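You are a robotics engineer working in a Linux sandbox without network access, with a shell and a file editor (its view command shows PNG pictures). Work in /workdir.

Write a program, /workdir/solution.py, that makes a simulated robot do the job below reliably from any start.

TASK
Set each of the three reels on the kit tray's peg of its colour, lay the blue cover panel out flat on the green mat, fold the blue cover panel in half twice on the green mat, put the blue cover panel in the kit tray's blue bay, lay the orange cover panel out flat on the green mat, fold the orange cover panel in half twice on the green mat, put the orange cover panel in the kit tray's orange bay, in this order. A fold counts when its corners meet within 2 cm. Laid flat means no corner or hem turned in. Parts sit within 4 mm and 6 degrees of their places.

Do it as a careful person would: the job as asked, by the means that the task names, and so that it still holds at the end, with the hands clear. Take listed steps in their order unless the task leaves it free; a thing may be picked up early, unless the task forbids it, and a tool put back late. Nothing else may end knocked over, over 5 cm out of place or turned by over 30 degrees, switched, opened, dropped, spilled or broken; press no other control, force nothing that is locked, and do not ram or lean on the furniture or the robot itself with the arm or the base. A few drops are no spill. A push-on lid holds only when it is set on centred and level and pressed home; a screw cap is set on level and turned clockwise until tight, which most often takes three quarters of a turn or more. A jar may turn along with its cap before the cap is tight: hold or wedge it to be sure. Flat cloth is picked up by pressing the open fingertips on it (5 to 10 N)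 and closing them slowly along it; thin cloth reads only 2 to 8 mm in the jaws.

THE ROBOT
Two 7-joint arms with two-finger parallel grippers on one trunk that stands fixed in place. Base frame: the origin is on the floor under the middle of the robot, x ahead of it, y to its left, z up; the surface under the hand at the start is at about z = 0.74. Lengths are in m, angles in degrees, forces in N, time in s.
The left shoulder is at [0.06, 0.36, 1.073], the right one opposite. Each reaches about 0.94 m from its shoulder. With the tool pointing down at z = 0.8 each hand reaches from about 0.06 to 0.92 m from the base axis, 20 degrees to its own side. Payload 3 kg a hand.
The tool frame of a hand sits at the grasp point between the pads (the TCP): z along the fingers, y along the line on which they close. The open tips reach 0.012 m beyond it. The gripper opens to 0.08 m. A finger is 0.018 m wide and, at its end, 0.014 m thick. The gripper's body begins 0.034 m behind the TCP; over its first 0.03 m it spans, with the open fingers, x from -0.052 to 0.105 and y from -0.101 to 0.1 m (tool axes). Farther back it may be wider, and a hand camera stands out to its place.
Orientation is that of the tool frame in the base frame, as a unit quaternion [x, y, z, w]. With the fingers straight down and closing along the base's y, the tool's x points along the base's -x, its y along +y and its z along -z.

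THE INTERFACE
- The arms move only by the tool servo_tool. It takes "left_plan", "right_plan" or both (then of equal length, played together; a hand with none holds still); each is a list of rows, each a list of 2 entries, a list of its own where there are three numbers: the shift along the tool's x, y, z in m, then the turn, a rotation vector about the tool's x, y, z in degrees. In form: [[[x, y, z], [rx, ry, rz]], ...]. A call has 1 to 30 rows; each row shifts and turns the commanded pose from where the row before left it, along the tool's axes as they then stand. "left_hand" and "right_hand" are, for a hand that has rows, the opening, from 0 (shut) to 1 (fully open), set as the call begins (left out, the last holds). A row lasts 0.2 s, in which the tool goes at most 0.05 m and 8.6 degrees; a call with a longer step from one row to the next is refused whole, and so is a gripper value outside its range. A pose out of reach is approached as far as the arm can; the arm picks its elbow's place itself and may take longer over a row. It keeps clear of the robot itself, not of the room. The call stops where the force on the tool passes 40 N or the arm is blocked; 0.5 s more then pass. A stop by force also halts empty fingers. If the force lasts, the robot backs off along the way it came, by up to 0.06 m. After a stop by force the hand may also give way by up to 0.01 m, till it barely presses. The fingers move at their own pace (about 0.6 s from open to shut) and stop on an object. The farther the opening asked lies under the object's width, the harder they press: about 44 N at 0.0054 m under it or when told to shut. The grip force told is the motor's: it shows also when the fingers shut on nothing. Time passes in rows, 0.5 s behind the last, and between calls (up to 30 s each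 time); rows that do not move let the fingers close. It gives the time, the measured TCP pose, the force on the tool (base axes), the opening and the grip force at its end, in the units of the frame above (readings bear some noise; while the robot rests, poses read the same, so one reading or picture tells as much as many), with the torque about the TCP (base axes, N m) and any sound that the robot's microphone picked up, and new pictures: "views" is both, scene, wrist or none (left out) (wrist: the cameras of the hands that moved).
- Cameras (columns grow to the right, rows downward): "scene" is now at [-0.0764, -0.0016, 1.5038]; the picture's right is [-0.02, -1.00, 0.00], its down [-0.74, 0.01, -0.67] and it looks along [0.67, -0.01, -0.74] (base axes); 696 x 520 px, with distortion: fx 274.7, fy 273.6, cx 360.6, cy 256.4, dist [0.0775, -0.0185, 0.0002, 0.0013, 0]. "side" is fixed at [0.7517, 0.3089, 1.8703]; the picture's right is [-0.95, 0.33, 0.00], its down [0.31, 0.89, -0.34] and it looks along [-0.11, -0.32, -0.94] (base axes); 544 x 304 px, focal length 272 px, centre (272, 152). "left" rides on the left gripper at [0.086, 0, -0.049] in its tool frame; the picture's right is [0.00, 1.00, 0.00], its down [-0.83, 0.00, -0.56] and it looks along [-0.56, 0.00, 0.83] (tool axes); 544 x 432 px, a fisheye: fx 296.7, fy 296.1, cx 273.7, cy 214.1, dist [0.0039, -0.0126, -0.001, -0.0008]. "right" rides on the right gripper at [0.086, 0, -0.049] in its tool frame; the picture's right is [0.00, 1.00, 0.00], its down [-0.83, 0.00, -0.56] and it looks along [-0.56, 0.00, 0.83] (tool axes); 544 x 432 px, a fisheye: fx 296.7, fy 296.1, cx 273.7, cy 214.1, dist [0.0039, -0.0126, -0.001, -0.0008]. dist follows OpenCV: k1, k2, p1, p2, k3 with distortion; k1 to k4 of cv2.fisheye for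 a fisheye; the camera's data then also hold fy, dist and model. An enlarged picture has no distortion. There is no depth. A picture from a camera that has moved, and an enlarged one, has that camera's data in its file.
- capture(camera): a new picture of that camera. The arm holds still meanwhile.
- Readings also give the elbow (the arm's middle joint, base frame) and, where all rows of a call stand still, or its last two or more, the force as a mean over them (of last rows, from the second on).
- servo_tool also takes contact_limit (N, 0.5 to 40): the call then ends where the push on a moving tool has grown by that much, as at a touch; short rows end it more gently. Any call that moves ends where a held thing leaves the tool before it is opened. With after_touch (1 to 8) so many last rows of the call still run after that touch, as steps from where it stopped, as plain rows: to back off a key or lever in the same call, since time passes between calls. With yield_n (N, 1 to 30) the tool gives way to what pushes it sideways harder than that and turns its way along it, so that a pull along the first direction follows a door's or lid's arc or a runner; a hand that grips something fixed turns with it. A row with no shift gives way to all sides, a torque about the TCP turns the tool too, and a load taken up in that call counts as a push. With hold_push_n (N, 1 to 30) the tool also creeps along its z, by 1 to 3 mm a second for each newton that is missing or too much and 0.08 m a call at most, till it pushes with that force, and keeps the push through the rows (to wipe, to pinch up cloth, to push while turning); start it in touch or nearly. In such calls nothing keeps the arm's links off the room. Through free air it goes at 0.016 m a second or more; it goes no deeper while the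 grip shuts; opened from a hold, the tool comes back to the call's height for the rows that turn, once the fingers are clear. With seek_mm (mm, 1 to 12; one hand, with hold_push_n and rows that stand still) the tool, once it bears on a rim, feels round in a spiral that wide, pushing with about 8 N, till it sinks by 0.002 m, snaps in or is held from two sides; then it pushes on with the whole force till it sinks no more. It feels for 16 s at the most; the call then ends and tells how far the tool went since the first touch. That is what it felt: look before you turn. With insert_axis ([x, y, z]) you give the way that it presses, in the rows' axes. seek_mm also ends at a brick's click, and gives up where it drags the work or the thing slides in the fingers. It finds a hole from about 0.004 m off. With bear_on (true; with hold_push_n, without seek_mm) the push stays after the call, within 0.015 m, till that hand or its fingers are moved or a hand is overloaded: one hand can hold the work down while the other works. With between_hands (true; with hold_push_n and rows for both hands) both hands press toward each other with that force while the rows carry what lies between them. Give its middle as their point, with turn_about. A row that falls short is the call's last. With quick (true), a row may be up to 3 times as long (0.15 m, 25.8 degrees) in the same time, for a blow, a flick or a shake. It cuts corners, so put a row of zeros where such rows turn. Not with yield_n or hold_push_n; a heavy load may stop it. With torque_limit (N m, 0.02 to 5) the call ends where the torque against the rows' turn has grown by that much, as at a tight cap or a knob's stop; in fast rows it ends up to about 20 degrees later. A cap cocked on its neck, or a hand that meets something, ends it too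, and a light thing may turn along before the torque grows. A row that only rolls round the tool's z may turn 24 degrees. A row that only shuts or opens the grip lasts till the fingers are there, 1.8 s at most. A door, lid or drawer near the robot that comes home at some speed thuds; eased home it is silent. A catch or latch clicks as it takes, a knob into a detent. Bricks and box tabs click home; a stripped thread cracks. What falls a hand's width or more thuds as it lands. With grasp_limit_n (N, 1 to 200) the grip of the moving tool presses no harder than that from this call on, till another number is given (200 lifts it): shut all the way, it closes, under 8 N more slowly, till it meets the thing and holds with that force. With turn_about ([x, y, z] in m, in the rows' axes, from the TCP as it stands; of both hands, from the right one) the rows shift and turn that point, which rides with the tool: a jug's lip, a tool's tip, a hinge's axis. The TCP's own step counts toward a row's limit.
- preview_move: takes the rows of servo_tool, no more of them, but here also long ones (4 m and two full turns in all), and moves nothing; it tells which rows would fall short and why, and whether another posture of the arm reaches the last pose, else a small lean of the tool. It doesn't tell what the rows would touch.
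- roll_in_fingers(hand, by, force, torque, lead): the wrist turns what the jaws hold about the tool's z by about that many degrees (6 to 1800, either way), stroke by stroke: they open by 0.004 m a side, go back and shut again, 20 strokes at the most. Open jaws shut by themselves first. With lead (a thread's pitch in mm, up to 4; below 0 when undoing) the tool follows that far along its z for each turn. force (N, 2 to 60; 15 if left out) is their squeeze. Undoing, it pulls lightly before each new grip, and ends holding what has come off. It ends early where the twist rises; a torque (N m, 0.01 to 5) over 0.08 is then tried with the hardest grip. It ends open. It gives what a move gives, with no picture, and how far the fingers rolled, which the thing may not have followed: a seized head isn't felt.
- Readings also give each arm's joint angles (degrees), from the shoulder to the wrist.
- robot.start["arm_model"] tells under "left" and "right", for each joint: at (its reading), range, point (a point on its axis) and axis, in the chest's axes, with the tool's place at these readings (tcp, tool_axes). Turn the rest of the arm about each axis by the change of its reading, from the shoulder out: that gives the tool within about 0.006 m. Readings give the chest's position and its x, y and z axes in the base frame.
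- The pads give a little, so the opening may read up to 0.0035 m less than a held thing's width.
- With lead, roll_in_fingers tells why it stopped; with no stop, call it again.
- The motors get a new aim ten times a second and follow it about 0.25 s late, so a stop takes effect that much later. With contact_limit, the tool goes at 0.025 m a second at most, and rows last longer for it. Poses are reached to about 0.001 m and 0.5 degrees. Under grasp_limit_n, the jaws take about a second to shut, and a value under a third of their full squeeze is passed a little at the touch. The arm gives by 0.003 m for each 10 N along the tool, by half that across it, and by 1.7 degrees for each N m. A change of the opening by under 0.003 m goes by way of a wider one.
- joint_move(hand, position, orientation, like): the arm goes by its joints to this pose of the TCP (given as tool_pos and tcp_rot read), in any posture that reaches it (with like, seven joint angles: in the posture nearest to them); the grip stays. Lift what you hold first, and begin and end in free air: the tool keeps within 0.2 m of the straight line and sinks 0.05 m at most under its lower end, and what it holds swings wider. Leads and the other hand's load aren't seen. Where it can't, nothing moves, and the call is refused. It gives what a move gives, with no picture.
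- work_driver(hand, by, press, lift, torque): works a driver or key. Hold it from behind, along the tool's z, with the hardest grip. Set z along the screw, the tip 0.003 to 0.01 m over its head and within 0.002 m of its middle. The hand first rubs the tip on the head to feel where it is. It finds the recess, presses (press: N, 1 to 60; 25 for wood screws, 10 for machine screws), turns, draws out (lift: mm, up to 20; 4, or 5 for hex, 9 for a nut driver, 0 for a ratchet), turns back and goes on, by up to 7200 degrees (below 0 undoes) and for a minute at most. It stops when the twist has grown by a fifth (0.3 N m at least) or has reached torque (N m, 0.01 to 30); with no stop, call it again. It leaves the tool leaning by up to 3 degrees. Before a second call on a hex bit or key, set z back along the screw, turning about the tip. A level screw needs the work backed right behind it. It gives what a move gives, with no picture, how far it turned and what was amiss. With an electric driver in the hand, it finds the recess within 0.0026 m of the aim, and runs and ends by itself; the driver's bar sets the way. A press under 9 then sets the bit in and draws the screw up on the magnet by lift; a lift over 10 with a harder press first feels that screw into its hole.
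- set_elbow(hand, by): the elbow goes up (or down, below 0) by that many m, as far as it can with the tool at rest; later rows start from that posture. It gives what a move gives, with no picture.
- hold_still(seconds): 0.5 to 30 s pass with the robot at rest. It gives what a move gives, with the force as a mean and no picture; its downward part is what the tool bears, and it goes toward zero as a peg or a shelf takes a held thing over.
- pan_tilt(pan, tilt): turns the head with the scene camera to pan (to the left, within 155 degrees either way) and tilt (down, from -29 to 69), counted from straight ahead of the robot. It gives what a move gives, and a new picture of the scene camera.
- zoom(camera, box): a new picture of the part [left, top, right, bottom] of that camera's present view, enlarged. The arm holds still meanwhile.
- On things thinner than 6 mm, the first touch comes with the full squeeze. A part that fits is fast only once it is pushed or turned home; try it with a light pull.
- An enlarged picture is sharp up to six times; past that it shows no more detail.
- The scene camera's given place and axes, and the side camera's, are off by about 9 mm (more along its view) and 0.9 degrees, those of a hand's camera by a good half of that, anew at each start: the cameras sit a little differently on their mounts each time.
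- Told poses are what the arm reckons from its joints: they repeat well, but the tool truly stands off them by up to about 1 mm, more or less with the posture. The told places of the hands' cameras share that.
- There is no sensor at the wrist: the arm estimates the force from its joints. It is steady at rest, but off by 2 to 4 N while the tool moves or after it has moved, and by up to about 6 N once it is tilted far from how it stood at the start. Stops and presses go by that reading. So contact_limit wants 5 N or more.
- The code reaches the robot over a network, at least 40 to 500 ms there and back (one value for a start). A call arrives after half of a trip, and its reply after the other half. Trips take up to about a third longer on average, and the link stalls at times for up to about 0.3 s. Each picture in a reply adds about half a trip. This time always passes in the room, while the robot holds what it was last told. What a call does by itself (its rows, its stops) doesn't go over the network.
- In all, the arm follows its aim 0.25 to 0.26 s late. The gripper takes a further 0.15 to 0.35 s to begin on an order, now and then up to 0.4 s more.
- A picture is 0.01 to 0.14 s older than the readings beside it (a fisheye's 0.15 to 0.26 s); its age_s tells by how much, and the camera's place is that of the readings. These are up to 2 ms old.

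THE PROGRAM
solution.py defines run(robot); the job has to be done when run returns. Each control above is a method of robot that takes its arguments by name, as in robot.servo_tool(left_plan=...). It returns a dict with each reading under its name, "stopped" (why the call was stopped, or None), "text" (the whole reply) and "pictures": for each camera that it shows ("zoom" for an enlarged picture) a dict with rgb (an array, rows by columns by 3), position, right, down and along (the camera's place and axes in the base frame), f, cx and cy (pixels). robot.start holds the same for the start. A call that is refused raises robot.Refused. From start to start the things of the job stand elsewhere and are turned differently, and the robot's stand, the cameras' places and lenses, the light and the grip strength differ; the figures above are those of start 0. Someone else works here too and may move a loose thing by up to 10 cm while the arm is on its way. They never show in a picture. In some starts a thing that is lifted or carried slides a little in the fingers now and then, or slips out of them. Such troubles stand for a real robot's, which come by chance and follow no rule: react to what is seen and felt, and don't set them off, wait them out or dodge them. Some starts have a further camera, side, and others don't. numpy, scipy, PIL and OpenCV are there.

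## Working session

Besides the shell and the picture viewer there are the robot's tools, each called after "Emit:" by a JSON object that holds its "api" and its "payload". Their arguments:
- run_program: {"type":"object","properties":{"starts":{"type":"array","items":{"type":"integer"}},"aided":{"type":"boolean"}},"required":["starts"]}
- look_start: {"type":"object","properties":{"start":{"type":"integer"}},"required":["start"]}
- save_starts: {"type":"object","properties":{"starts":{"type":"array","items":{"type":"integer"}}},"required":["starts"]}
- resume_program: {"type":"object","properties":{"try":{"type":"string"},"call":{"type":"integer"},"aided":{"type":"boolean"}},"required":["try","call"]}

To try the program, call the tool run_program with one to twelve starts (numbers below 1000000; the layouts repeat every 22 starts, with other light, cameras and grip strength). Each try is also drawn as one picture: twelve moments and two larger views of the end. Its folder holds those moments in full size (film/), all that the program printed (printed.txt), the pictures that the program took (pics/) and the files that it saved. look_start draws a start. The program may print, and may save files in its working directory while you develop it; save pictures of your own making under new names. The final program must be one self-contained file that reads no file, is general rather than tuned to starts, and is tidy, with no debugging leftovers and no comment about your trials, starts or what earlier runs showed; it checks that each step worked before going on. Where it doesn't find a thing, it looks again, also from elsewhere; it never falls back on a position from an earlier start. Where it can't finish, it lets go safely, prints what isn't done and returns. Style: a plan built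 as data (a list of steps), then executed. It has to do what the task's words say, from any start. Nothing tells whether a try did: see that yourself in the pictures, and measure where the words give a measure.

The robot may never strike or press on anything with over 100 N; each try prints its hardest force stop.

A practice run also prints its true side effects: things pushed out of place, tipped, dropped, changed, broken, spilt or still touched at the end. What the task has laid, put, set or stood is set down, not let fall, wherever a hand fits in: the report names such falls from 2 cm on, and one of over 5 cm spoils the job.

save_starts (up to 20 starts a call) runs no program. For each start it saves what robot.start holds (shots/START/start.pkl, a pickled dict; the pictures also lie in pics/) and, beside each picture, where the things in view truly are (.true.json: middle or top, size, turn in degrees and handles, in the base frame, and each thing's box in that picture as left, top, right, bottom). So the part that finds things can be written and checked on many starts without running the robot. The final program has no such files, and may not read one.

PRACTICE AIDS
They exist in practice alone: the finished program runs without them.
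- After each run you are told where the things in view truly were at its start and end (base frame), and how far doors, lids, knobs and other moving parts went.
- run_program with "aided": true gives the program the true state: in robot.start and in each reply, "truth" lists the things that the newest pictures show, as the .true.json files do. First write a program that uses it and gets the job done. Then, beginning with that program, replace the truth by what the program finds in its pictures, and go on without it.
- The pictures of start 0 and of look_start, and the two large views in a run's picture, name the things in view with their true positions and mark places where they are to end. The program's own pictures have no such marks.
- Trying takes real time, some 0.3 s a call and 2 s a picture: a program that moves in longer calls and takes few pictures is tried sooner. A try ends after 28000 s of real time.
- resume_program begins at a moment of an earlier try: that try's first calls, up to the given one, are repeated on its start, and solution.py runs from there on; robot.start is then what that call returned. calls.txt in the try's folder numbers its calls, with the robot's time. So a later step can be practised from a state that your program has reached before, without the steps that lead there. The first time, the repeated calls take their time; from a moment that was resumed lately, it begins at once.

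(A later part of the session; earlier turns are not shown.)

```bash
cd /workdir && wc -l src/*.py dev/mock.py && cat src/a_base.py src/b_eyes.py
```

```text
  273 src/a_base.py
  165 src/b_eyes.py
  163 src/c_find.py
   88 src/d_bench.py
  163 src/e_reels.py
  131 src/f_tray.py
  294 src/g_cloth.py
   37 src/z_plan.py
   51 dev/mock.py
 1365 total
"""Kit job: three reels onto their pegs, two cover panels folded twice and put into their bays."""
import itertools
import math

import cv2
import numpy as np
from scipy.optimize import least_squares
from scipy.spatial.transform import Rotation

# Sizes of the furniture, the parts and the robot (m).
TABLE_Z, MAT_Z = 0.740, 0.742
MAT_HALF = np.array([0.160, 0.195])
MAT_LINES = np.linspace(-0.148, 0.148, 7), np.linspace(-0.183, 0.183, 8)
TABLE_FROM_MAT = np.array([[-0.19, -0.60], [0.51, 0.58]])
PANEL = np.array([0.28, 0.34])
PANEL_AT = np.array([-0.012, -0.006])  # where on the mat a panel is laid out
LAYER = 0.0009
SPAN, SPLAY = 0.131, -13  # how close the hands can work side by side, and the pitch that this takes
TRAY_HALF = np.array([0.118, 0.206])
BAY_Z, STRIP_Z, PEG_Z = 0.744, 0.766, 0.810
BAY_AT = {'blue': -0.1155, 'orange': 0.1155}
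BAY_MARK_HALF = np.array([0.088, 0.0665])
PEG_AT = {'blue': -0.0785, 'black': 0.0, 'orange': 0.0785}
REELS = {'orange': (0.018, 0.050), 'blue': (0.018, 0.050), 'black': (0.025, 0.034)}  # radius, height
HANDS = ('left', 'right')
SIDE = {'left': 1, 'right': -1}
SHOULDER = {hand: np.array([0.06, 0.36 * SIDE[hand]]) for hand in HANDS}
REACH = 0.77  # from the shoulder, with the tool upright near the table
TIP = 0.0124  # height of the TCP when the fingertips touch a surface
GIVE = 0.0003  # how far the arm gives along the tool for each newton
CAMERA = np.array([0.086, 0, -0.049])
HAND_BODY = (-0.052, -0.101, -0.3), (0.105, 0.101, -0.034)
DOWN = Rotation.from_quat([0, 1, 0, 0])
REST = [[0, 0, 0], [0, 0, 0]]
SQUARE = np.array([[-1, -1], [1, -1], [1, 1], [-1, 1]])  # near right, far right, far left, near left

# The outer fingertip's way at an edge that it turns up: inward and upward from the edge (m), and the hand's lean.
PEEL_SINGLE = [(-0.007, 0, 2), (0.002, 0, 2), (0.004, 0.004, 2), (0.008, 0.011, 2), (0.015, 0.018, 2), (0.019, 0.005, 2)]
PINCH_PITCH, PINCH_INSET = {'left': 16, 'right': -8}, {'left': 0.0155, 'right': 0.0175}
SKEW = -45  # how the twice folded panel is turned on the mat
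# The way of a hand that trails a hanging panel down: back and up in parts of its length, and the hand's lean.
TRAIL = [(0.98, 1.0, 0), (0.95, 0.86, 5), (0.62, 0.68, 10), (0.33, 0.44, 15), (0.13, 0.2, 18), (0.03, 0.05, 18), (0, 0, 18)]
TUNE = dict(jaws=0.039, over=0.012, end=0.014, clamp=0.010, up=0.010, side=0.002, flap=0.015)


class Trouble(Exception):
    """A step did not go as it should."""


def length(v):
    return float(np.linalg.norm(v))


def unit(v):
    return np.asarray(v, float) / length(v)


def heading(v):
    return math.degrees(math.atan2(v[1], v[0]))


def towards(degrees):
    return np.array([math.cos(math.radians(degrees)), math.sin(math.radians(degrees))])


def turned(points, degrees):
    return np.asarray(points, float) @ np.array([towards(degrees), towards(degrees + 90)])


def wrap(degrees, middle=0.0, period=360.0):
    return (degrees - middle + period / 2) % period - period / 2 + middle


def ring(radius, count=12):
    return radius * np.array([towards(360 * i / count) for i in range(count)])


def at_height(xy, z):
    xy = np.asarray(xy, float)
    return np.concatenate([xy, np.broadcast_to(z, xy.shape[:-1])[..., None]], -1)


def pose(xy, z, yaw=0.0, pitch=0.0, roll=0.0):
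    """Tool pointing down. At yaw 0 the camera is on the robot's side and the jaws close along y;
    a positive pitch swings the fingers to the camera's side."""
    return np.array([xy[0], xy[1], z, yaw, pitch, roll], float)


def raised(q, dz, shift=(0, 0)):
    return q + [*shift, dz, 0, 0, 0]


def attitude(q):
    return Rotation.from_euler('z', q[3], degrees=True) * DOWN * Rotation.from_euler('XY', q[:3:-1], degrees=True)


def tip_height(pitch):
    """Height of the TCP when the tips of the pitched fingers touch a surface."""
    return TIP * math.cos(math.radians(pitch)) + 0.009 * abs(math.sin(math.radians(pitch)))


def reach(hand, xy):
    return length(np.asarray(xy)[:2] - SHOULDER[hand])


def wrist(q):
    return (q[:3] - attitude(q).apply((0, 0, 0.19)))[:2]


def easy_yaw(hand, xy):
    """The yaw in the middle of the wrist's range, which spans 164 degrees to either side."""
    return heading(np.asarray(xy)[:2] - SHOULDER[hand]) - 45 * SIDE[hand]


def twist(hand, q):
    return abs(wrap(q[3] - easy_yaw(hand, q)))


def clearance(q, points, jaws=0.08):
    """How far the open hand stays from these points on its way down to a pose."""
    local = attitude(q).inv().apply(points - q[:3])
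    fingers = (-0.010, -jaws / 2 - 0.02, -0.3), (0.010, jaws / 2 + 0.02, 0.012)
    return min(np.maximum(low - local, local - high).max(1).min() for low, high in (fingers, HAND_BODY))


def linkage(model, joints):
    """Place and axes of the tool, and place of the elbow, at these joint angles, relative to the chest."""
    turns = Rotation.from_rotvec(np.radians(joints - model['at'])[:, None] * model['axis']).as_matrix()
    axes, shift, points = np.eye(3), np.zeros(3), []
    for turn, point in zip(turns, model['point']):
        points.append(axes @ point + shift)
        axes = axes @ turn
        shift = points[-1] - axes @ point
    return axes @ model['tcp'] + shift, axes @ np.transpose(model['tool_axes']), points[3]


class Arms:
    """Moves the two hands through poses given in the base frame."""

    def __init__(self, robot):
        self.robot = robot
        self.state = dict(robot.start)
        self.middle = 0.0

    def call(self, control, **arguments):
        try:
            reply = getattr(self.robot, control)(**arguments)
        except self.robot.Refused as refusal:
            raise Trouble(f'{control} was refused: {refusal}') from refusal
        self.state.update(reply)
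        return reply

    def at(self, hand):
        place, turn = self.state[hand + '_tool_pos'], Rotation.from_quat(self.state[hand + '_tcp_rot'])
        yaw = wrap(heading(turn.as_matrix()[:2, 1]) - 90, easy_yaw(hand, place))
        roll, pitch, _ = (attitude(pose(place, 0, yaw)).inv() * turn).as_euler('XYZ', degrees=True)
        return pose(place, place[2], yaw, pitch, roll)

    def width(self, hand):
        return self.state[hand + '_gripper_width']

    def push(self, hand):
        return self.state[hand + '_ft_force'][2]

    def play(self, ways, rest=0, jaws=None, **options):
        """One row from each pose of a hand's way to the next. Tells why it stopped, if it did."""
        rows = {}
        for hand, way in ways.items():
            rows[hand] = []
            for a, b in zip(way[:-1], way[1:]):
                back = attitude(a).inv()
                rows[hand].append([back.apply(b[:3] - a[:3]).tolist(),
                                   (back * attitude(b)).as_rotvec(degrees=True).tolist()])
            rows[hand] += [REST] * rest
            if jaws is not None:
                options[hand + '_hand'] = float(np.clip(jaws / 0.08, 0, 1))
        for first in range(0, max(map(len, rows.values())), 30):
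            reply = self.call('servo_tool', **{hand + '_plan': r[first:first + 30] for hand, r in rows.items()}, **options)
            if reply['stopped']:
                return reply['stopped']
        return None

    def glide(self, goals, step=0.045, turn=8.0, **options):
        """Goes through each hand's list of poses in straight lines, the hands in step."""
        ways = {hand: [self.at(hand)] for hand in goals}
        for leg in zip(*goals.values()):
            leg = [pose(q, q[2], wrap(q[3], easy_yaw(hand, q)), *q[4:]) for hand, q in zip(goals, leg)]
            shifts = [goal - way[-1] for goal, way in zip(leg, ways.values())]
            count = max(max(length(d[:3]) / step, length(d[3:]) / turn) for d in shifts)
            for goal, way in zip(leg, ways.values()):
                way.extend(np.linspace(way[-1], goal, max(1, math.ceil(count - 1e-6)) + 1)[1:])
        return self.play(ways, **options)

    def move(self, goals, **options):
        """A glide that has to arrive."""
        stopped = self.glide(goals, **options)
        if stopped:
            raise Trouble('a move was ' + stopped)
        for hand, way in goals.items():
            if length(self.at(hand)[:3] - way[-1][:3]) > 0.012:
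                raise Trouble(f'the {hand} hand fell short of {np.round(way[-1], 3)}')

    def go(self, hand, *way, **options):
        self.move({hand: way}, **options)

    def feel(self, hand, goal):
        """Down to a pose, slowly. Tells whether something firm stopped the hand before it."""
        for _ in range(4):
            before = self.at(hand)[2]
            if not self.glide({hand: [goal]}, contact_limit=6) or self.at(hand)[2] < goal[2] + 0.002:
                return False
            if self.push(hand) > 5 or before - self.at(hand)[2] < 0.002:
                break
        return True

    def wait(self, hands, rows=1, **options):
        return self.play({hand: [] for hand in hands}, rest=rows, **options)

    def lift(self, hands, z, **options):
        """Straight up to that height, unless the hand is higher already."""
        for _ in range(3):
            goals = {hand: [raised(self.at(hand), z - self.at(hand)[2])] for hand in hands if self.at(hand)[2] < z - 0.005}
            if not goals or not self.glide(goals, **options):
                break

    def posture(self, hand, q, swing):
        """Joint angles for a pose, with the elbow swung outward by that much, but never close to the room's wall."""
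        model, chest, wanted = self.robot.start['arm_model'][hand], self.state['chest position'], attitude(q).as_matrix()
        low, high = np.transpose(model['range'])
        low[1] = 0 if swing > 0.08 else low[1]
        bearing = heading(wrist(q) - SHOULDER[hand])

        def misfit(joints):
            place, axes, elbow = linkage(model, joints)
            outward = SIDE[hand] * turned(elbow[:2] - SHOULDER[hand], -bearing)[1]
            return np.concatenate([300 * (place + chest - q[:3]), 40 * (axes - wanted).ravel(),
                                   0.2 * np.maximum(0, np.maximum(low + 8 - joints, joints - high + 8)),
                                   [0.002 * joints[2], 15 * (outward - swing), 100 * max(0, self.middle - 0.485 - elbow[1])]])

        out = -SIDE[hand] * bearing
        roll = out + SIDE[hand] * wrap(q[3], easy_yaw(hand, q))
        guess = [out - 50, 40, 60, 135, -80, 40, roll + 30] if swing > 0.08 else [out, 10, 0, 115, 0, 55, roll]
        return least_squares(misfit, np.clip(guess, low + 1, high - 1), bounds=(low, high), max_nfev=40).x

    def travel(self, goals, jaws=None, elbows_out=False):
        """Empty hands, above everything on the table, by their joints. Near the shoulder an upright elbow leaves
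        the wrist almost straight, where it chatters on contact and cannot tilt freely: then the elbows go out."""
        self.lift(goals, 0.86)
        if jaws is not None and any(abs(self.width(hand) - jaws) > 0.003 for hand in goals):
            self.wait(goals, 1, jaws=jaws)
        for hand, q in sorted(goals.items(), key=lambda goal: length(self.at(goal[0])[:3] - goal[1][:3])):
            like = self.posture(hand, q, elbows_out * np.interp(reach(hand, q), [0.47, 0.53, 0.62], [0.28, 0.21, 0]))
            try:
                stopped = self.call('joint_move', hand=hand, position=q[:3].tolist(), like=like.tolist(),
                                    orientation=attitude(q).as_quat().tolist())['stopped']
            except Trouble:
                stopped = True
            if stopped:
                self.go(hand, q)

    def raise_elbow(self, hand, by):
        """Takes an elbow that was swung out away from the room's wall."""
        self.call('set_elbow', hand=hand, by=by)

    def park(self, hands=HANDS):
        """Clear of the table, of the other arm and of the head camera's view."""
        goals = {'left': pose((0.48, self.middle + 0.55), 1.15, -45), 'right': pose((0.53, self.middle - 0.32), 1.17, 70)}
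        self.travel({hand: goals[hand] for hand in hands if length(self.at(hand)[:3] - goals[hand][:3]) > 0.05})

    def alone(self, hand, q, jaws=None, elbows_out=False):
        """One hand travels once the other is out of the way."""
        self.park([other for other in HANDS if other != hand])
        self.travel({hand: q}, jaws, elbows_out)


class View:
    """A picture and the geometry of its camera, whose mounting error (shift, turn) is taken out."""

    def __init__(self, picture, error):
        self.picture = picture
        self.told = np.array([picture['right'], picture['down'], picture['along']], float)
        self.place = picture['position'] + error[:3] @ self.told
        self.axes = Rotation.from_rotvec(error[3:]).as_matrix() @ self.told

    def pixels(self, points):
        """Column and row of each point; far outside the picture for those that the lens cannot see."""
        p = self.picture
        x, y, z = np.moveaxis((points - self.place) @ self.axes.T, -1, 0)
        aside = np.hypot(x, y) + 1e-12
        angle = np.arctan2(aside, z)
        k = p.get('dist', np.zeros(5))
        if p.get('model') == 'fisheye':
            gain = angle * np.polyval([*k[3::-1], 1], angle ** 2)
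        else:
            slope = np.tan(np.minimum(angle, 1.1))
            gain = slope * np.polyval([k[1], k[0], 1], slope ** 2)
        spots = np.stack([p['cx'] + p['f'] * gain * x / aside, p['cy'] + p.get('fy', p['f']) * gain * y / aside], -1)
        return np.where(angle[..., None] < 1.05, spots, -1e4)

    def colours(self, points):
        spots = self.pixels(points).astype(np.float32)
        return cv2.remap(self.picture['rgb'], spots[..., 0], spots[..., 1], cv2.INTER_LINEAR).astype(np.float32)

    def onto(self, points, z):
        """Where the lines of sight through these points meet the level z."""
        rays = np.asarray(points) - self.place
        return self.place[:2] + rays[..., :2] * (z - self.place[2]) / rays[..., 2:]


class Chart:
    """A level rectangle of the room as a view shows it, straightened: columns along x, rows along y."""

    def __init__(self, view, low, high, z, grain):
        self.low, self.grain = np.asarray(low, float), grain
        xs, ys = (np.arange(a, b, grain) for a, b in zip(low, high))
        self.xy = np.stack(np.meshgrid(xs, ys), -1)
        self.rgb = view.colours(at_height(self.xy, z))
        self.bright = self.rgb.mean(-1)

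    def disc(self, across):
        return cv2.getStructuringElement(cv2.MORPH_ELLIPSE, (2 * round(across / self.grain / 2) + 1,) * 2)

    def mask(self, colour):
        return tinted(self.rgb, colour).astype(np.uint8)

    def opened(self, mask, across):
        """Without whatever is narrower than that."""
        return cv2.morphologyEx(mask, cv2.MORPH_OPEN, self.disc(across))

    def closed(self, mask, across):
        return cv2.morphologyEx(mask, cv2.MORPH_CLOSE, self.disc(across))

    def outlines(self, mask):
        """The rims of the mask's patches, the largest first."""
        rims = cv2.findContours(mask, cv2.RETR_EXTERNAL, cv2.CHAIN_APPROX_NONE)[0]
        return [self.low + self.grain * rim[:, 0] for rim in sorted(rims, key=cv2.contourArea, reverse=True)]


def tinted(rgb, colour):
    """Which pixels have that colour, in any light."""
    total = rgb.sum(-1)
    if colour == 'black':
        return (total > 0) & (rgb.max(-1) < 75) & (np.ptp(rgb, axis=-1) < 18)
    channel, least = {'orange': (0, 0.22), 'green': (1, 0.065), 'blue': (2, 0.13)}[colour]
    return 1.5 * rgb[..., channel] - 0.5 * total > least * (total + 30)


def find_mat(view, low, high):
    """The mat's middle, from its near, far and right edges; a panel may hide the left one."""
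    chart = Chart(view, low, high, MAT_Z, 0.002)
    green = chart.xy[chart.opened(chart.closed(chart.mask('green'), 0.004), 0.008) > 0]
    if len(green) < 2000:
        raise Trouble('the green mat is not to be seen')
    green = green[np.all(np.abs(green - np.median(green, 0)) < 2 * MAT_HALF, 1)]
    return np.array([(green[:, 0].min() + green[:, 0].max()) / 2, green[:, 1].min() + MAT_HALF[1]])


def grid_marks(view, near):
    """Points on the mat's printed lines: where each seems to be, across which axis its line lies, and how far out."""
    middle = find_mat(view, near - MAT_HALF - 0.06, near + MAT_HALF + 0.06)
    chart = Chart(view, middle - MAT_HALF - 0.01, middle + MAT_HALF + 0.01, MAT_Z, 0.001)
    bare = cv2.erode(chart.closed(chart.mask('green'), 0.005), chart.disc(0.010)) > 0
    marks = []
    for axis in (0, 1):
        blur = lambda wide: cv2.GaussianBlur(chart.bright, (0, 0), sigmaX=(wide, 4)[axis], sigmaY=(4, wide)[axis])
        ridge = (blur(1.0) + 5) / (blur(2.5) + 5) - 1
        before, after = np.roll(ridge, 1, 1 - axis), np.roll(ridge, -1, 1 - axis)
        crest = bare & (ridge > 0.003 + 4 * np.median(np.abs(ridge[bare]))) & (ridge > before) & (ridge >= after)
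        crest &= np.indices(ridge.shape)[axis] % 8 == 0
        xy = chart.xy[crest]
        xy[:, axis] += chart.grain * (after - before)[crest] / (2 * (2 * ridge - before - after)[crest])
        lines = middle[axis] + MAT_LINES[axis]
        nearest = np.abs(xy[:, axis, None] - lines).argmin(1)
        marks += [(*p, axis, MAT_LINES[axis][i]) for p, i in zip(xy, nearest) if abs(p[axis] - lines[i]) < 0.014]
    return np.reshape(marks, (-1, 4))


def calibrate(sightings, mat):
    """The mat's middle and each camera's mounting error, from (camera, picture, grid marks) of several views."""
    cameras = sorted({camera for camera, _, _ in sightings})
    spread = np.tile([0.006] * 3 + [0.012] * 3, len(cameras))

    def misfit(guess):
        errors = dict(zip(cameras, guess[2:].reshape(-1, 6)))
        parts = [guess[2:] / spread * 0.5]
        for camera, picture, marks in sightings:
            view = View(picture, errors[camera])
            rays = (at_height(marks[:, :2], MAT_Z) - picture['position']) @ view.told.T @ view.axes
            off = view.onto(view.place + rays, MAT_Z) - guess[:2]
            parts.append((np.where(marks[:, 2], off[:, 1], off[:, 0]) - marks[:, 3]) / 0.001)
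        return np.concatenate(parts)

    guess = np.concatenate([mat, np.zeros_like(spread)])
    for loss in ('soft_l1', 'cauchy'):
        fit = least_squares(misfit, guess, loss=loss, f_scale=0.7, x_scale=0.01)
        guess = fit.x
    if min(len(marks) for _, _, marks in sightings) < 40 or np.median(np.abs(fit.fun)) > 0.8:
        raise Trouble("the cameras do not agree on the mat's grid")
    return guess[:2], dict(zip(cameras, guess[2:].reshape(-1, 6)))


class Eyes:
    """Takes pictures with the head camera and the hand cameras."""

    def __init__(self, arms):
        self.arms = arms
        self.errors = {camera: np.zeros(6) for camera in ('scene', *HANDS)}
        self.wide = arms.state['pictures']['scene']

    def camera(self, name):
        return View(self.arms.call('capture', camera=name)['pictures'][name], self.errors[name])

    def head(self, low, high):
        """An enlarged picture of that rectangle of the table."""
        spots = View(self.wide, self.errors['scene']).pixels(at_height(np.where(SQUARE > 0, high, low), MAT_Z))
        last = np.array(self.wide['rgb'].shape[1::-1]) - 1
        box = np.clip([spots.min(0) - 4, spots.max(0) + 4], 0, last)
        return View(self.arms.call('zoom', camera='scene', box=box.astype(int).ravel().tolist())['pictures']['zoom'],
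                    self.errors['scene'])

    def above(self, hand, xy, height, yaw, pitch=25.0):
        """A picture from straight above a place."""
        q = pose(xy, MAT_Z + height, yaw, pitch)
        q[:3] -= attitude(q).apply(CAMERA)
        self.arms.alone(hand, q, jaws=0.08)
        return self.camera(hand)

    def calibrate(self, rise):
        """Finds the mat and, on its printed grid, how each camera really sits. Gives the mat's middle."""
        self.arms.park()
        mat = find_mat(self.camera('scene'), (0.2, -0.6), (1.0, 0.6))
        views = [('scene', self.head(mat - 0.22, mat + 0.22))]
        for hand, yaw, back in (('left', -90, 0.04), ('right', 180, 0.05), ('right', 0, 0.05)):
            self.arms.alone(hand, pose(mat - back * towards(yaw), 0.95 + rise, yaw), jaws=0.08)
            views.append((hand, self.camera(hand)))
        sightings = [(camera, view.picture, grid_marks(View(view.picture, np.zeros(6)), mat)) for camera, view in views]
        mat, self.errors = calibrate(sightings, mat)
        return mat
```

```bash
cd /workdir && cat src/c_find.py src/d_bench.py
```

```text
class Tray:
    """The tray's pose. Its x runs along the pegs, its y from the blue bay to the orange one."""

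    def __init__(self, middle, yaw):
        self.middle, self.yaw = np.asarray(middle, float), yaw

    def place(self, points):
        return self.middle + turned(points, self.yaw)

    def local(self, xy):
        return turned(np.asarray(xy) - self.middle, -self.yaw)

    def peg(self, colour):
        return self.place((PEG_AT[colour], 0))

    def corners(self):
        return self.place(TRAY_HALF * SQUARE)

    def walls(self):
        corners = self.corners()
        return np.concatenate([np.linspace(a, b, 28, endpoint=False) for a, b in zip(corners, np.roll(corners, 1, 0))])

    def strip(self):
        """The edges of the raised strip that carries the pegs."""
        return self.place([(x, y) for x in np.linspace(-1, 1, 20) * TRAY_HALF[0] for y in (-0.028, 0.028)])

    def apart(self, other):
        return np.linalg.norm(self.corners() - other.corners(), axis=1).max()

    def gap(self, xy):
        """How far outside the tray's walls a point is."""
        return (np.abs(self.local(xy)) - TRAY_HALF).max(-1)


def bay_marks(view, low, high, rise, grain):
    """The thin blue and orange lines that a view shows, as masks of a chart of the bays' floor."""
    chart = Chart(view, low, high, BAY_Z + rise, grain)
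    masks = {colour: chart.mask(colour) for colour in BAY_AT}
    return chart, {colour: mask & ~cv2.dilate(chart.opened(mask, 0.016), chart.disc(0.008)) for colour, mask in masks.items()}


def search_tray(view, low, high):
    """A rough pose: where the two coloured frames on the bays' floor match best."""
    chart, masks = bay_marks(view, low, high, 0, 0.002)
    masks = {colour: cv2.resize(mask.astype(np.float32), None, fx=1 / 3, fy=1 / 3, interpolation=cv2.INTER_AREA)
             for colour, mask in masks.items()}
    best = (-1, None)
    for yaw in range(0, 360, 3):
        match = 0
        for colour, mask in masks.items():
            frame = np.zeros((81, 81), np.float32)
            corners = turned(BAY_MARK_HALF * SQUARE + (0, BAY_AT[colour]), yaw) / 0.006 + 40
            cv2.polylines(frame, [np.int32(np.round(corners))], True, 1)
            match = match + np.sqrt(np.abs(cv2.filter2D(mask, -1, cv2.blur(frame, (2, 2)), borderType=cv2.BORDER_CONSTANT)))
        _, most, _, spot = cv2.minMaxLoc(match)
        if most > best[0]:
            best = most, Tray(chart.low + 0.006 * np.array(spot), yaw)
    return best[1]


def fit_tray(view, near, rise):
    """The exact pose close to a rough one, or None if the frames are not there."""
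    chart, masks = bay_marks(view, near.middle - 0.24, near.middle + 0.24, rise, 0.001)
    xy = np.concatenate([chart.xy[mask > 0][::5] for mask in masks.values()])
    bays = np.concatenate([np.tile((0, BAY_AT[colour]), (len(chart.xy[mask > 0][::5]), 1)) for colour, mask in masks.items()])
    beyond = lambda guess: np.abs(Tray(guess[:2], guess[2]).local(xy) - bays) - BAY_MARK_HALF
    guess = np.array([*near.middle, near.yaw])
    for band in (0.02, 0.008, 0.005):
        close = np.abs(beyond(guess).max(1)) < band
        sides = beyond(guess)[close].argmax(1)
        if min(np.sum(sides == 0), np.sum(sides == 1)) < 120:
            return None
        guess = least_squares(lambda g: beyond(g)[close].max(1), guess, loss='soft_l1', f_scale=0.003, x_scale=[1, 1, 400]).x
    off = np.abs(beyond(guess).max(1))
    return Tray(guess[:2], guess[2]) if np.sum(off < 0.005) > 0.85 * np.sum(off < 0.015) else None


def reel_shows(view, colour, xy, foot):
    """Whether an upright reel's white top and, unless seen from right above, its coloured side are at that place."""
    radius, height = REELS[colour]
    top = view.colours(at_height(xy + ring(0.66 * radius, 24)[None], foot + height))
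    white = top.min(-1)
    if white.min() < 0.55 * np.percentile(top.max(-1), 75) or white.min() < 45:
        return False
    sight = view.place - (*xy, foot + height)
    if np.hypot(*sight[:2]) < 0.55 * sight[2]:
        return True
    facing = xy + np.array([0.92 * radius * towards(heading(sight) + a) for a in (-25, 0, 25)])
    side = view.colours(np.stack([at_height(facing, foot + share * height) for share in (0.3, 0.45, 0.6)]))
    return tinted(side, colour).mean() > 0.65


def find_reel(view, colour, low, high, foot, others=()):
    """The middle of an upright reel, by the dark bore in its white top, or None. Those at the other places do not count."""
    chart = Chart(view, np.asarray(low) - 0.02, np.asarray(high) + 0.02, foot + REELS[colour][1], 0.001)
    white = cv2.GaussianBlur(chart.rgb.min(-1), (0, 0), 1.5)
    around = np.min([np.roll(white, np.int32(np.round(step)), (0, 1)) for step in ring(11)], 0)
    depth = ((around - white) / (around + 20))[20:-20, 20:-20]
    peaks = np.argwhere((depth > 0.2) & (depth == cv2.dilate(depth, chart.disc(0.02))))
    for row, column in sorted(peaks + 20, key=lambda p: -depth[p[0] - 20, p[1] - 20]):
        patch = np.s_[row - 9:row + 10, column - 9:column + 10]
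        dark = np.clip(0.7 * around[row, column] + 0.3 * white[row, column] - white[patch], 0, None) * chart.disc(0.018)
        xy = np.average(chart.xy[patch].reshape(-1, 2), 0, np.minimum(dark, 0.5 * dark.max()).ravel())
        if reel_shows(view, colour, xy, foot) and all(length(xy - other) > 0.03 for other in others):
            return xy
    return None


def find_lying(view, colour, low, high, tray):
    """The middle and the axis of a reel on its side, by its thread, or None. Exact only when seen from above."""
    radius, height = REELS[colour]
    chart = Chart(view, low, high, MAT_Z + radius, 0.001)
    for rim in chart.outlines(chart.opened(chart.closed(chart.mask(colour), 0.003), 0.012)):
        xy, size, yaw = cv2.minAreaRect(np.float32(rim))
        if 0.016 < min(size) and max(size) < 0.085 and length(xy - tray.peg(colour)) > 0.03:
            return np.array(xy), yaw + 90 * ((size[0] > size[1]) != (height > 2 * radius))
    return None


class Sheet:
    """The outline of a panel, flat or folded, taken as a four-cornered thing turned about as hinted."""

    def __init__(self, rim, hint=0.0):
        self.rim = rim
        self.area = cv2.contourArea(np.float32(rim))
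        yaw = wrap(cv2.minAreaRect(np.float32(rim))[2], hint, 90)
        self.corners = rim[np.argmax(turned(rim, -yaw) @ SQUARE.T, 0)]
        self.middle = self.corners.mean(0)
        self.yaw = heading(self.corners[[1, 2]].sum(0) - self.corners[[0, 3]].sum(0))
        self.size = np.ptp(self.local(rim), axis=0)

    def by_three_corners(self):
        """Does without the near left corner, which the robot's shoulder may hide from the head camera."""
        self.middle, self.yaw = self.corners[[0, 2]].mean(0), heading(self.corners[1] - self.corners[0])
        return self

    def local(self, xy):
        return turned(np.asarray(xy) - self.middle, -self.yaw)

    def inside(self, xy):
        """How far within the outline a point is."""
        return cv2.pointPolygonTest(np.float32(self.rim), tuple(map(float, xy)), True)

    def edge(self, start, direction):
        """Where a line from a point within leaves the outline."""
        local = turned(self.rim - start, -direction)
        return start + local[np.abs(local[:, 1]) < 0.004, 0].max() * towards(direction)

    def is_flat(self):
        """Spread to its full size, with all four corners out."""
        diagonals = np.linalg.norm(self.corners[:2] - self.corners[2:], axis=1)
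        return (self.area > 0.965 * PANEL.prod() and diagonals.sum() > 2 * length(PANEL) - 0.014
                and self.size.prod() < 1.2 * PANEL.prod())


def find_sheet(view, colour, low, high, hint=0.0, z=MAT_Z + LAYER):
    """The largest patch of that colour, or None if it is too small to be a panel."""
    chart = Chart(view, low, high, z, 0.001)
    mask = chart.closed(chart.mask(colour), 0.004)
    rims = chart.outlines(mask & cv2.dilate(chart.opened(mask, 0.014), chart.disc(0.010)))
    return Sheet(rims[0], hint) if rims and cv2.contourArea(np.float32(rims[0])) > 0.008 else None


class Bench:
    """The robot at the table, and what it knows of the things there."""

    def __init__(self, robot):
        self.arms = Arms(robot)
        self.eyes = Eyes(self.arms)
        self.mat = self.table = self.wall = self.handy = self.stack_at = self.tray = self.tray_home = None
        self.reels = {}  # colour: where it stands on the table
        self.mounted, self.stowed = set(), set()
        self.tray_lag = 0.0  # by how many degrees the tray stays behind a turning hand
        self.cloth = None  # the outline of the panel in work, as last seen
        self.picked = {}  # hand: the pose in which it took what it holds
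        self.looks = 0

    def find_mat(self):
        if self.looks:
            self.eyes.wide = self.arms.call('pan_tilt', pan=8 * (-1) ** self.looks, tilt=48)['pictures']['scene']
        self.looks += 1
        self.mat = self.eyes.calibrate(rise=0.03 * (self.looks - 1))
        self.table = self.mat + TABLE_FROM_MAT
        self.wall = at_height(np.linspace(self.table[0], (self.table[1, 0], self.table[0, 1]), 24) - (0, 0.015), 0.9)
        self.handy = np.clip(0, self.mat[1] - 0.03, self.mat[1] + 0.10)  # the y on the mat where both arms work best
        self.stack_at = np.array([self.table[0, 0] - 0.022, max(self.mat[1] + 0.07, -0.015)])  # where the four corners are to meet
        self.arms.middle = self.mat[1]

    def on_mat(self, xy):
        """How far within the mat's edge a point is."""
        return (MAT_HALF - np.abs(np.asarray(xy)[..., :2] - self.mat)).min(-1)

    def floor(self, xy):
        if self.tray.gap(xy[:2]) < 0:
            return BAY_Z + self.rise(self.tray)
        return MAT_Z if self.on_mat(xy) > 0 else TABLE_Z

    def rise(self, tray):
        """By how much the mat lifts the tray."""
        return (MAT_Z - TABLE_Z) * min(1.0, 3 * np.mean(self.on_mat(tray.walls()) > 0))

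    def overview(self):
        """Looks over the whole table and finds the tray."""
        self.arms.park()
        view = self.eyes.head(*self.table)
        if not (self.track_tray(view, 0.3) if self.tray else None):
            self.tray = search_tray(view, *self.table)
            if not self.track_tray(view, 0.3):
                raise Trouble('the tray is not to be seen')
        self.tray_home = self.tray_home or self.tray
        return view

    def track_tray(self, view, within=0.04):
        """Renews the tray's pose: by its two thread reels once they are on, as panels will hide the frames."""
        rise, tray = self.rise(self.tray), None
        if {'blue', 'orange'} <= self.mounted:
            blue, orange = (find_reel(view, colour, self.tray.peg(colour) - within, self.tray.peg(colour) + within, STRIP_Z + rise)
                            for colour in ('blue', 'orange'))
            if blue is not None and orange is not None and abs(length(orange - blue) - 2 * PEG_AT['orange']) < 0.008:
                tray = Tray((blue + orange) / 2, heading(orange - blue))
        tray = tray or fit_tray(view, self.tray, rise)
        self.tray = tray or self.tray
        return tray is not None

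    def obstacles(self, without=None, tray=None):
        """The highest points of what stands on the table, and the room's wall at its right end."""
        tray = tray or self.tray
        points = [at_height(np.concatenate([tray.walls(), tray.strip()]), STRIP_Z + 0.002), self.wall]
        for colour, (radius, height) in REELS.items():
            points.append(at_height(tray.peg(colour) + ring(radius if colour in self.mounted else 0.004), PEG_Z + 0.008))
            if colour in self.reels and colour != without:
                points.append(at_height(self.reels[colour] + ring(radius), MAT_Z + height))
        return np.concatenate(points)

    def let_go(self, hands, jaws=0.08, z=0.86):
        self.arms.wait(hands, 1, jaws=jaws)
        self.picked = {hand: q for hand, q in self.picked.items() if hand not in hands}
        self.arms.lift(hands, z)

    def recover(self):
        """After trouble: sets down what is still held where it was taken, and clears the hands."""
        held = {hand: q for hand, q in self.picked.items() if self.arms.width(hand) > 0.0008}
        if held:
            heights = {hand: max(self.arms.at(hand)[2] - q[2], 0.006) for hand, q in held.items()}
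            self.arms.glide({hand: [raised(q, heights[hand]), raised(q, 0.012)] for hand, q in held.items()}, step=0.025)
            self.arms.glide({hand: [raised(q, 0.001)] for hand, q in held.items()}, contact_limit=6)
        for hand in HANDS:
            if hand in self.picked or self.arms.at(hand)[2] < 0.85:
                self.let_go([hand], jaws=self.arms.width(hand) + 0.02)
```

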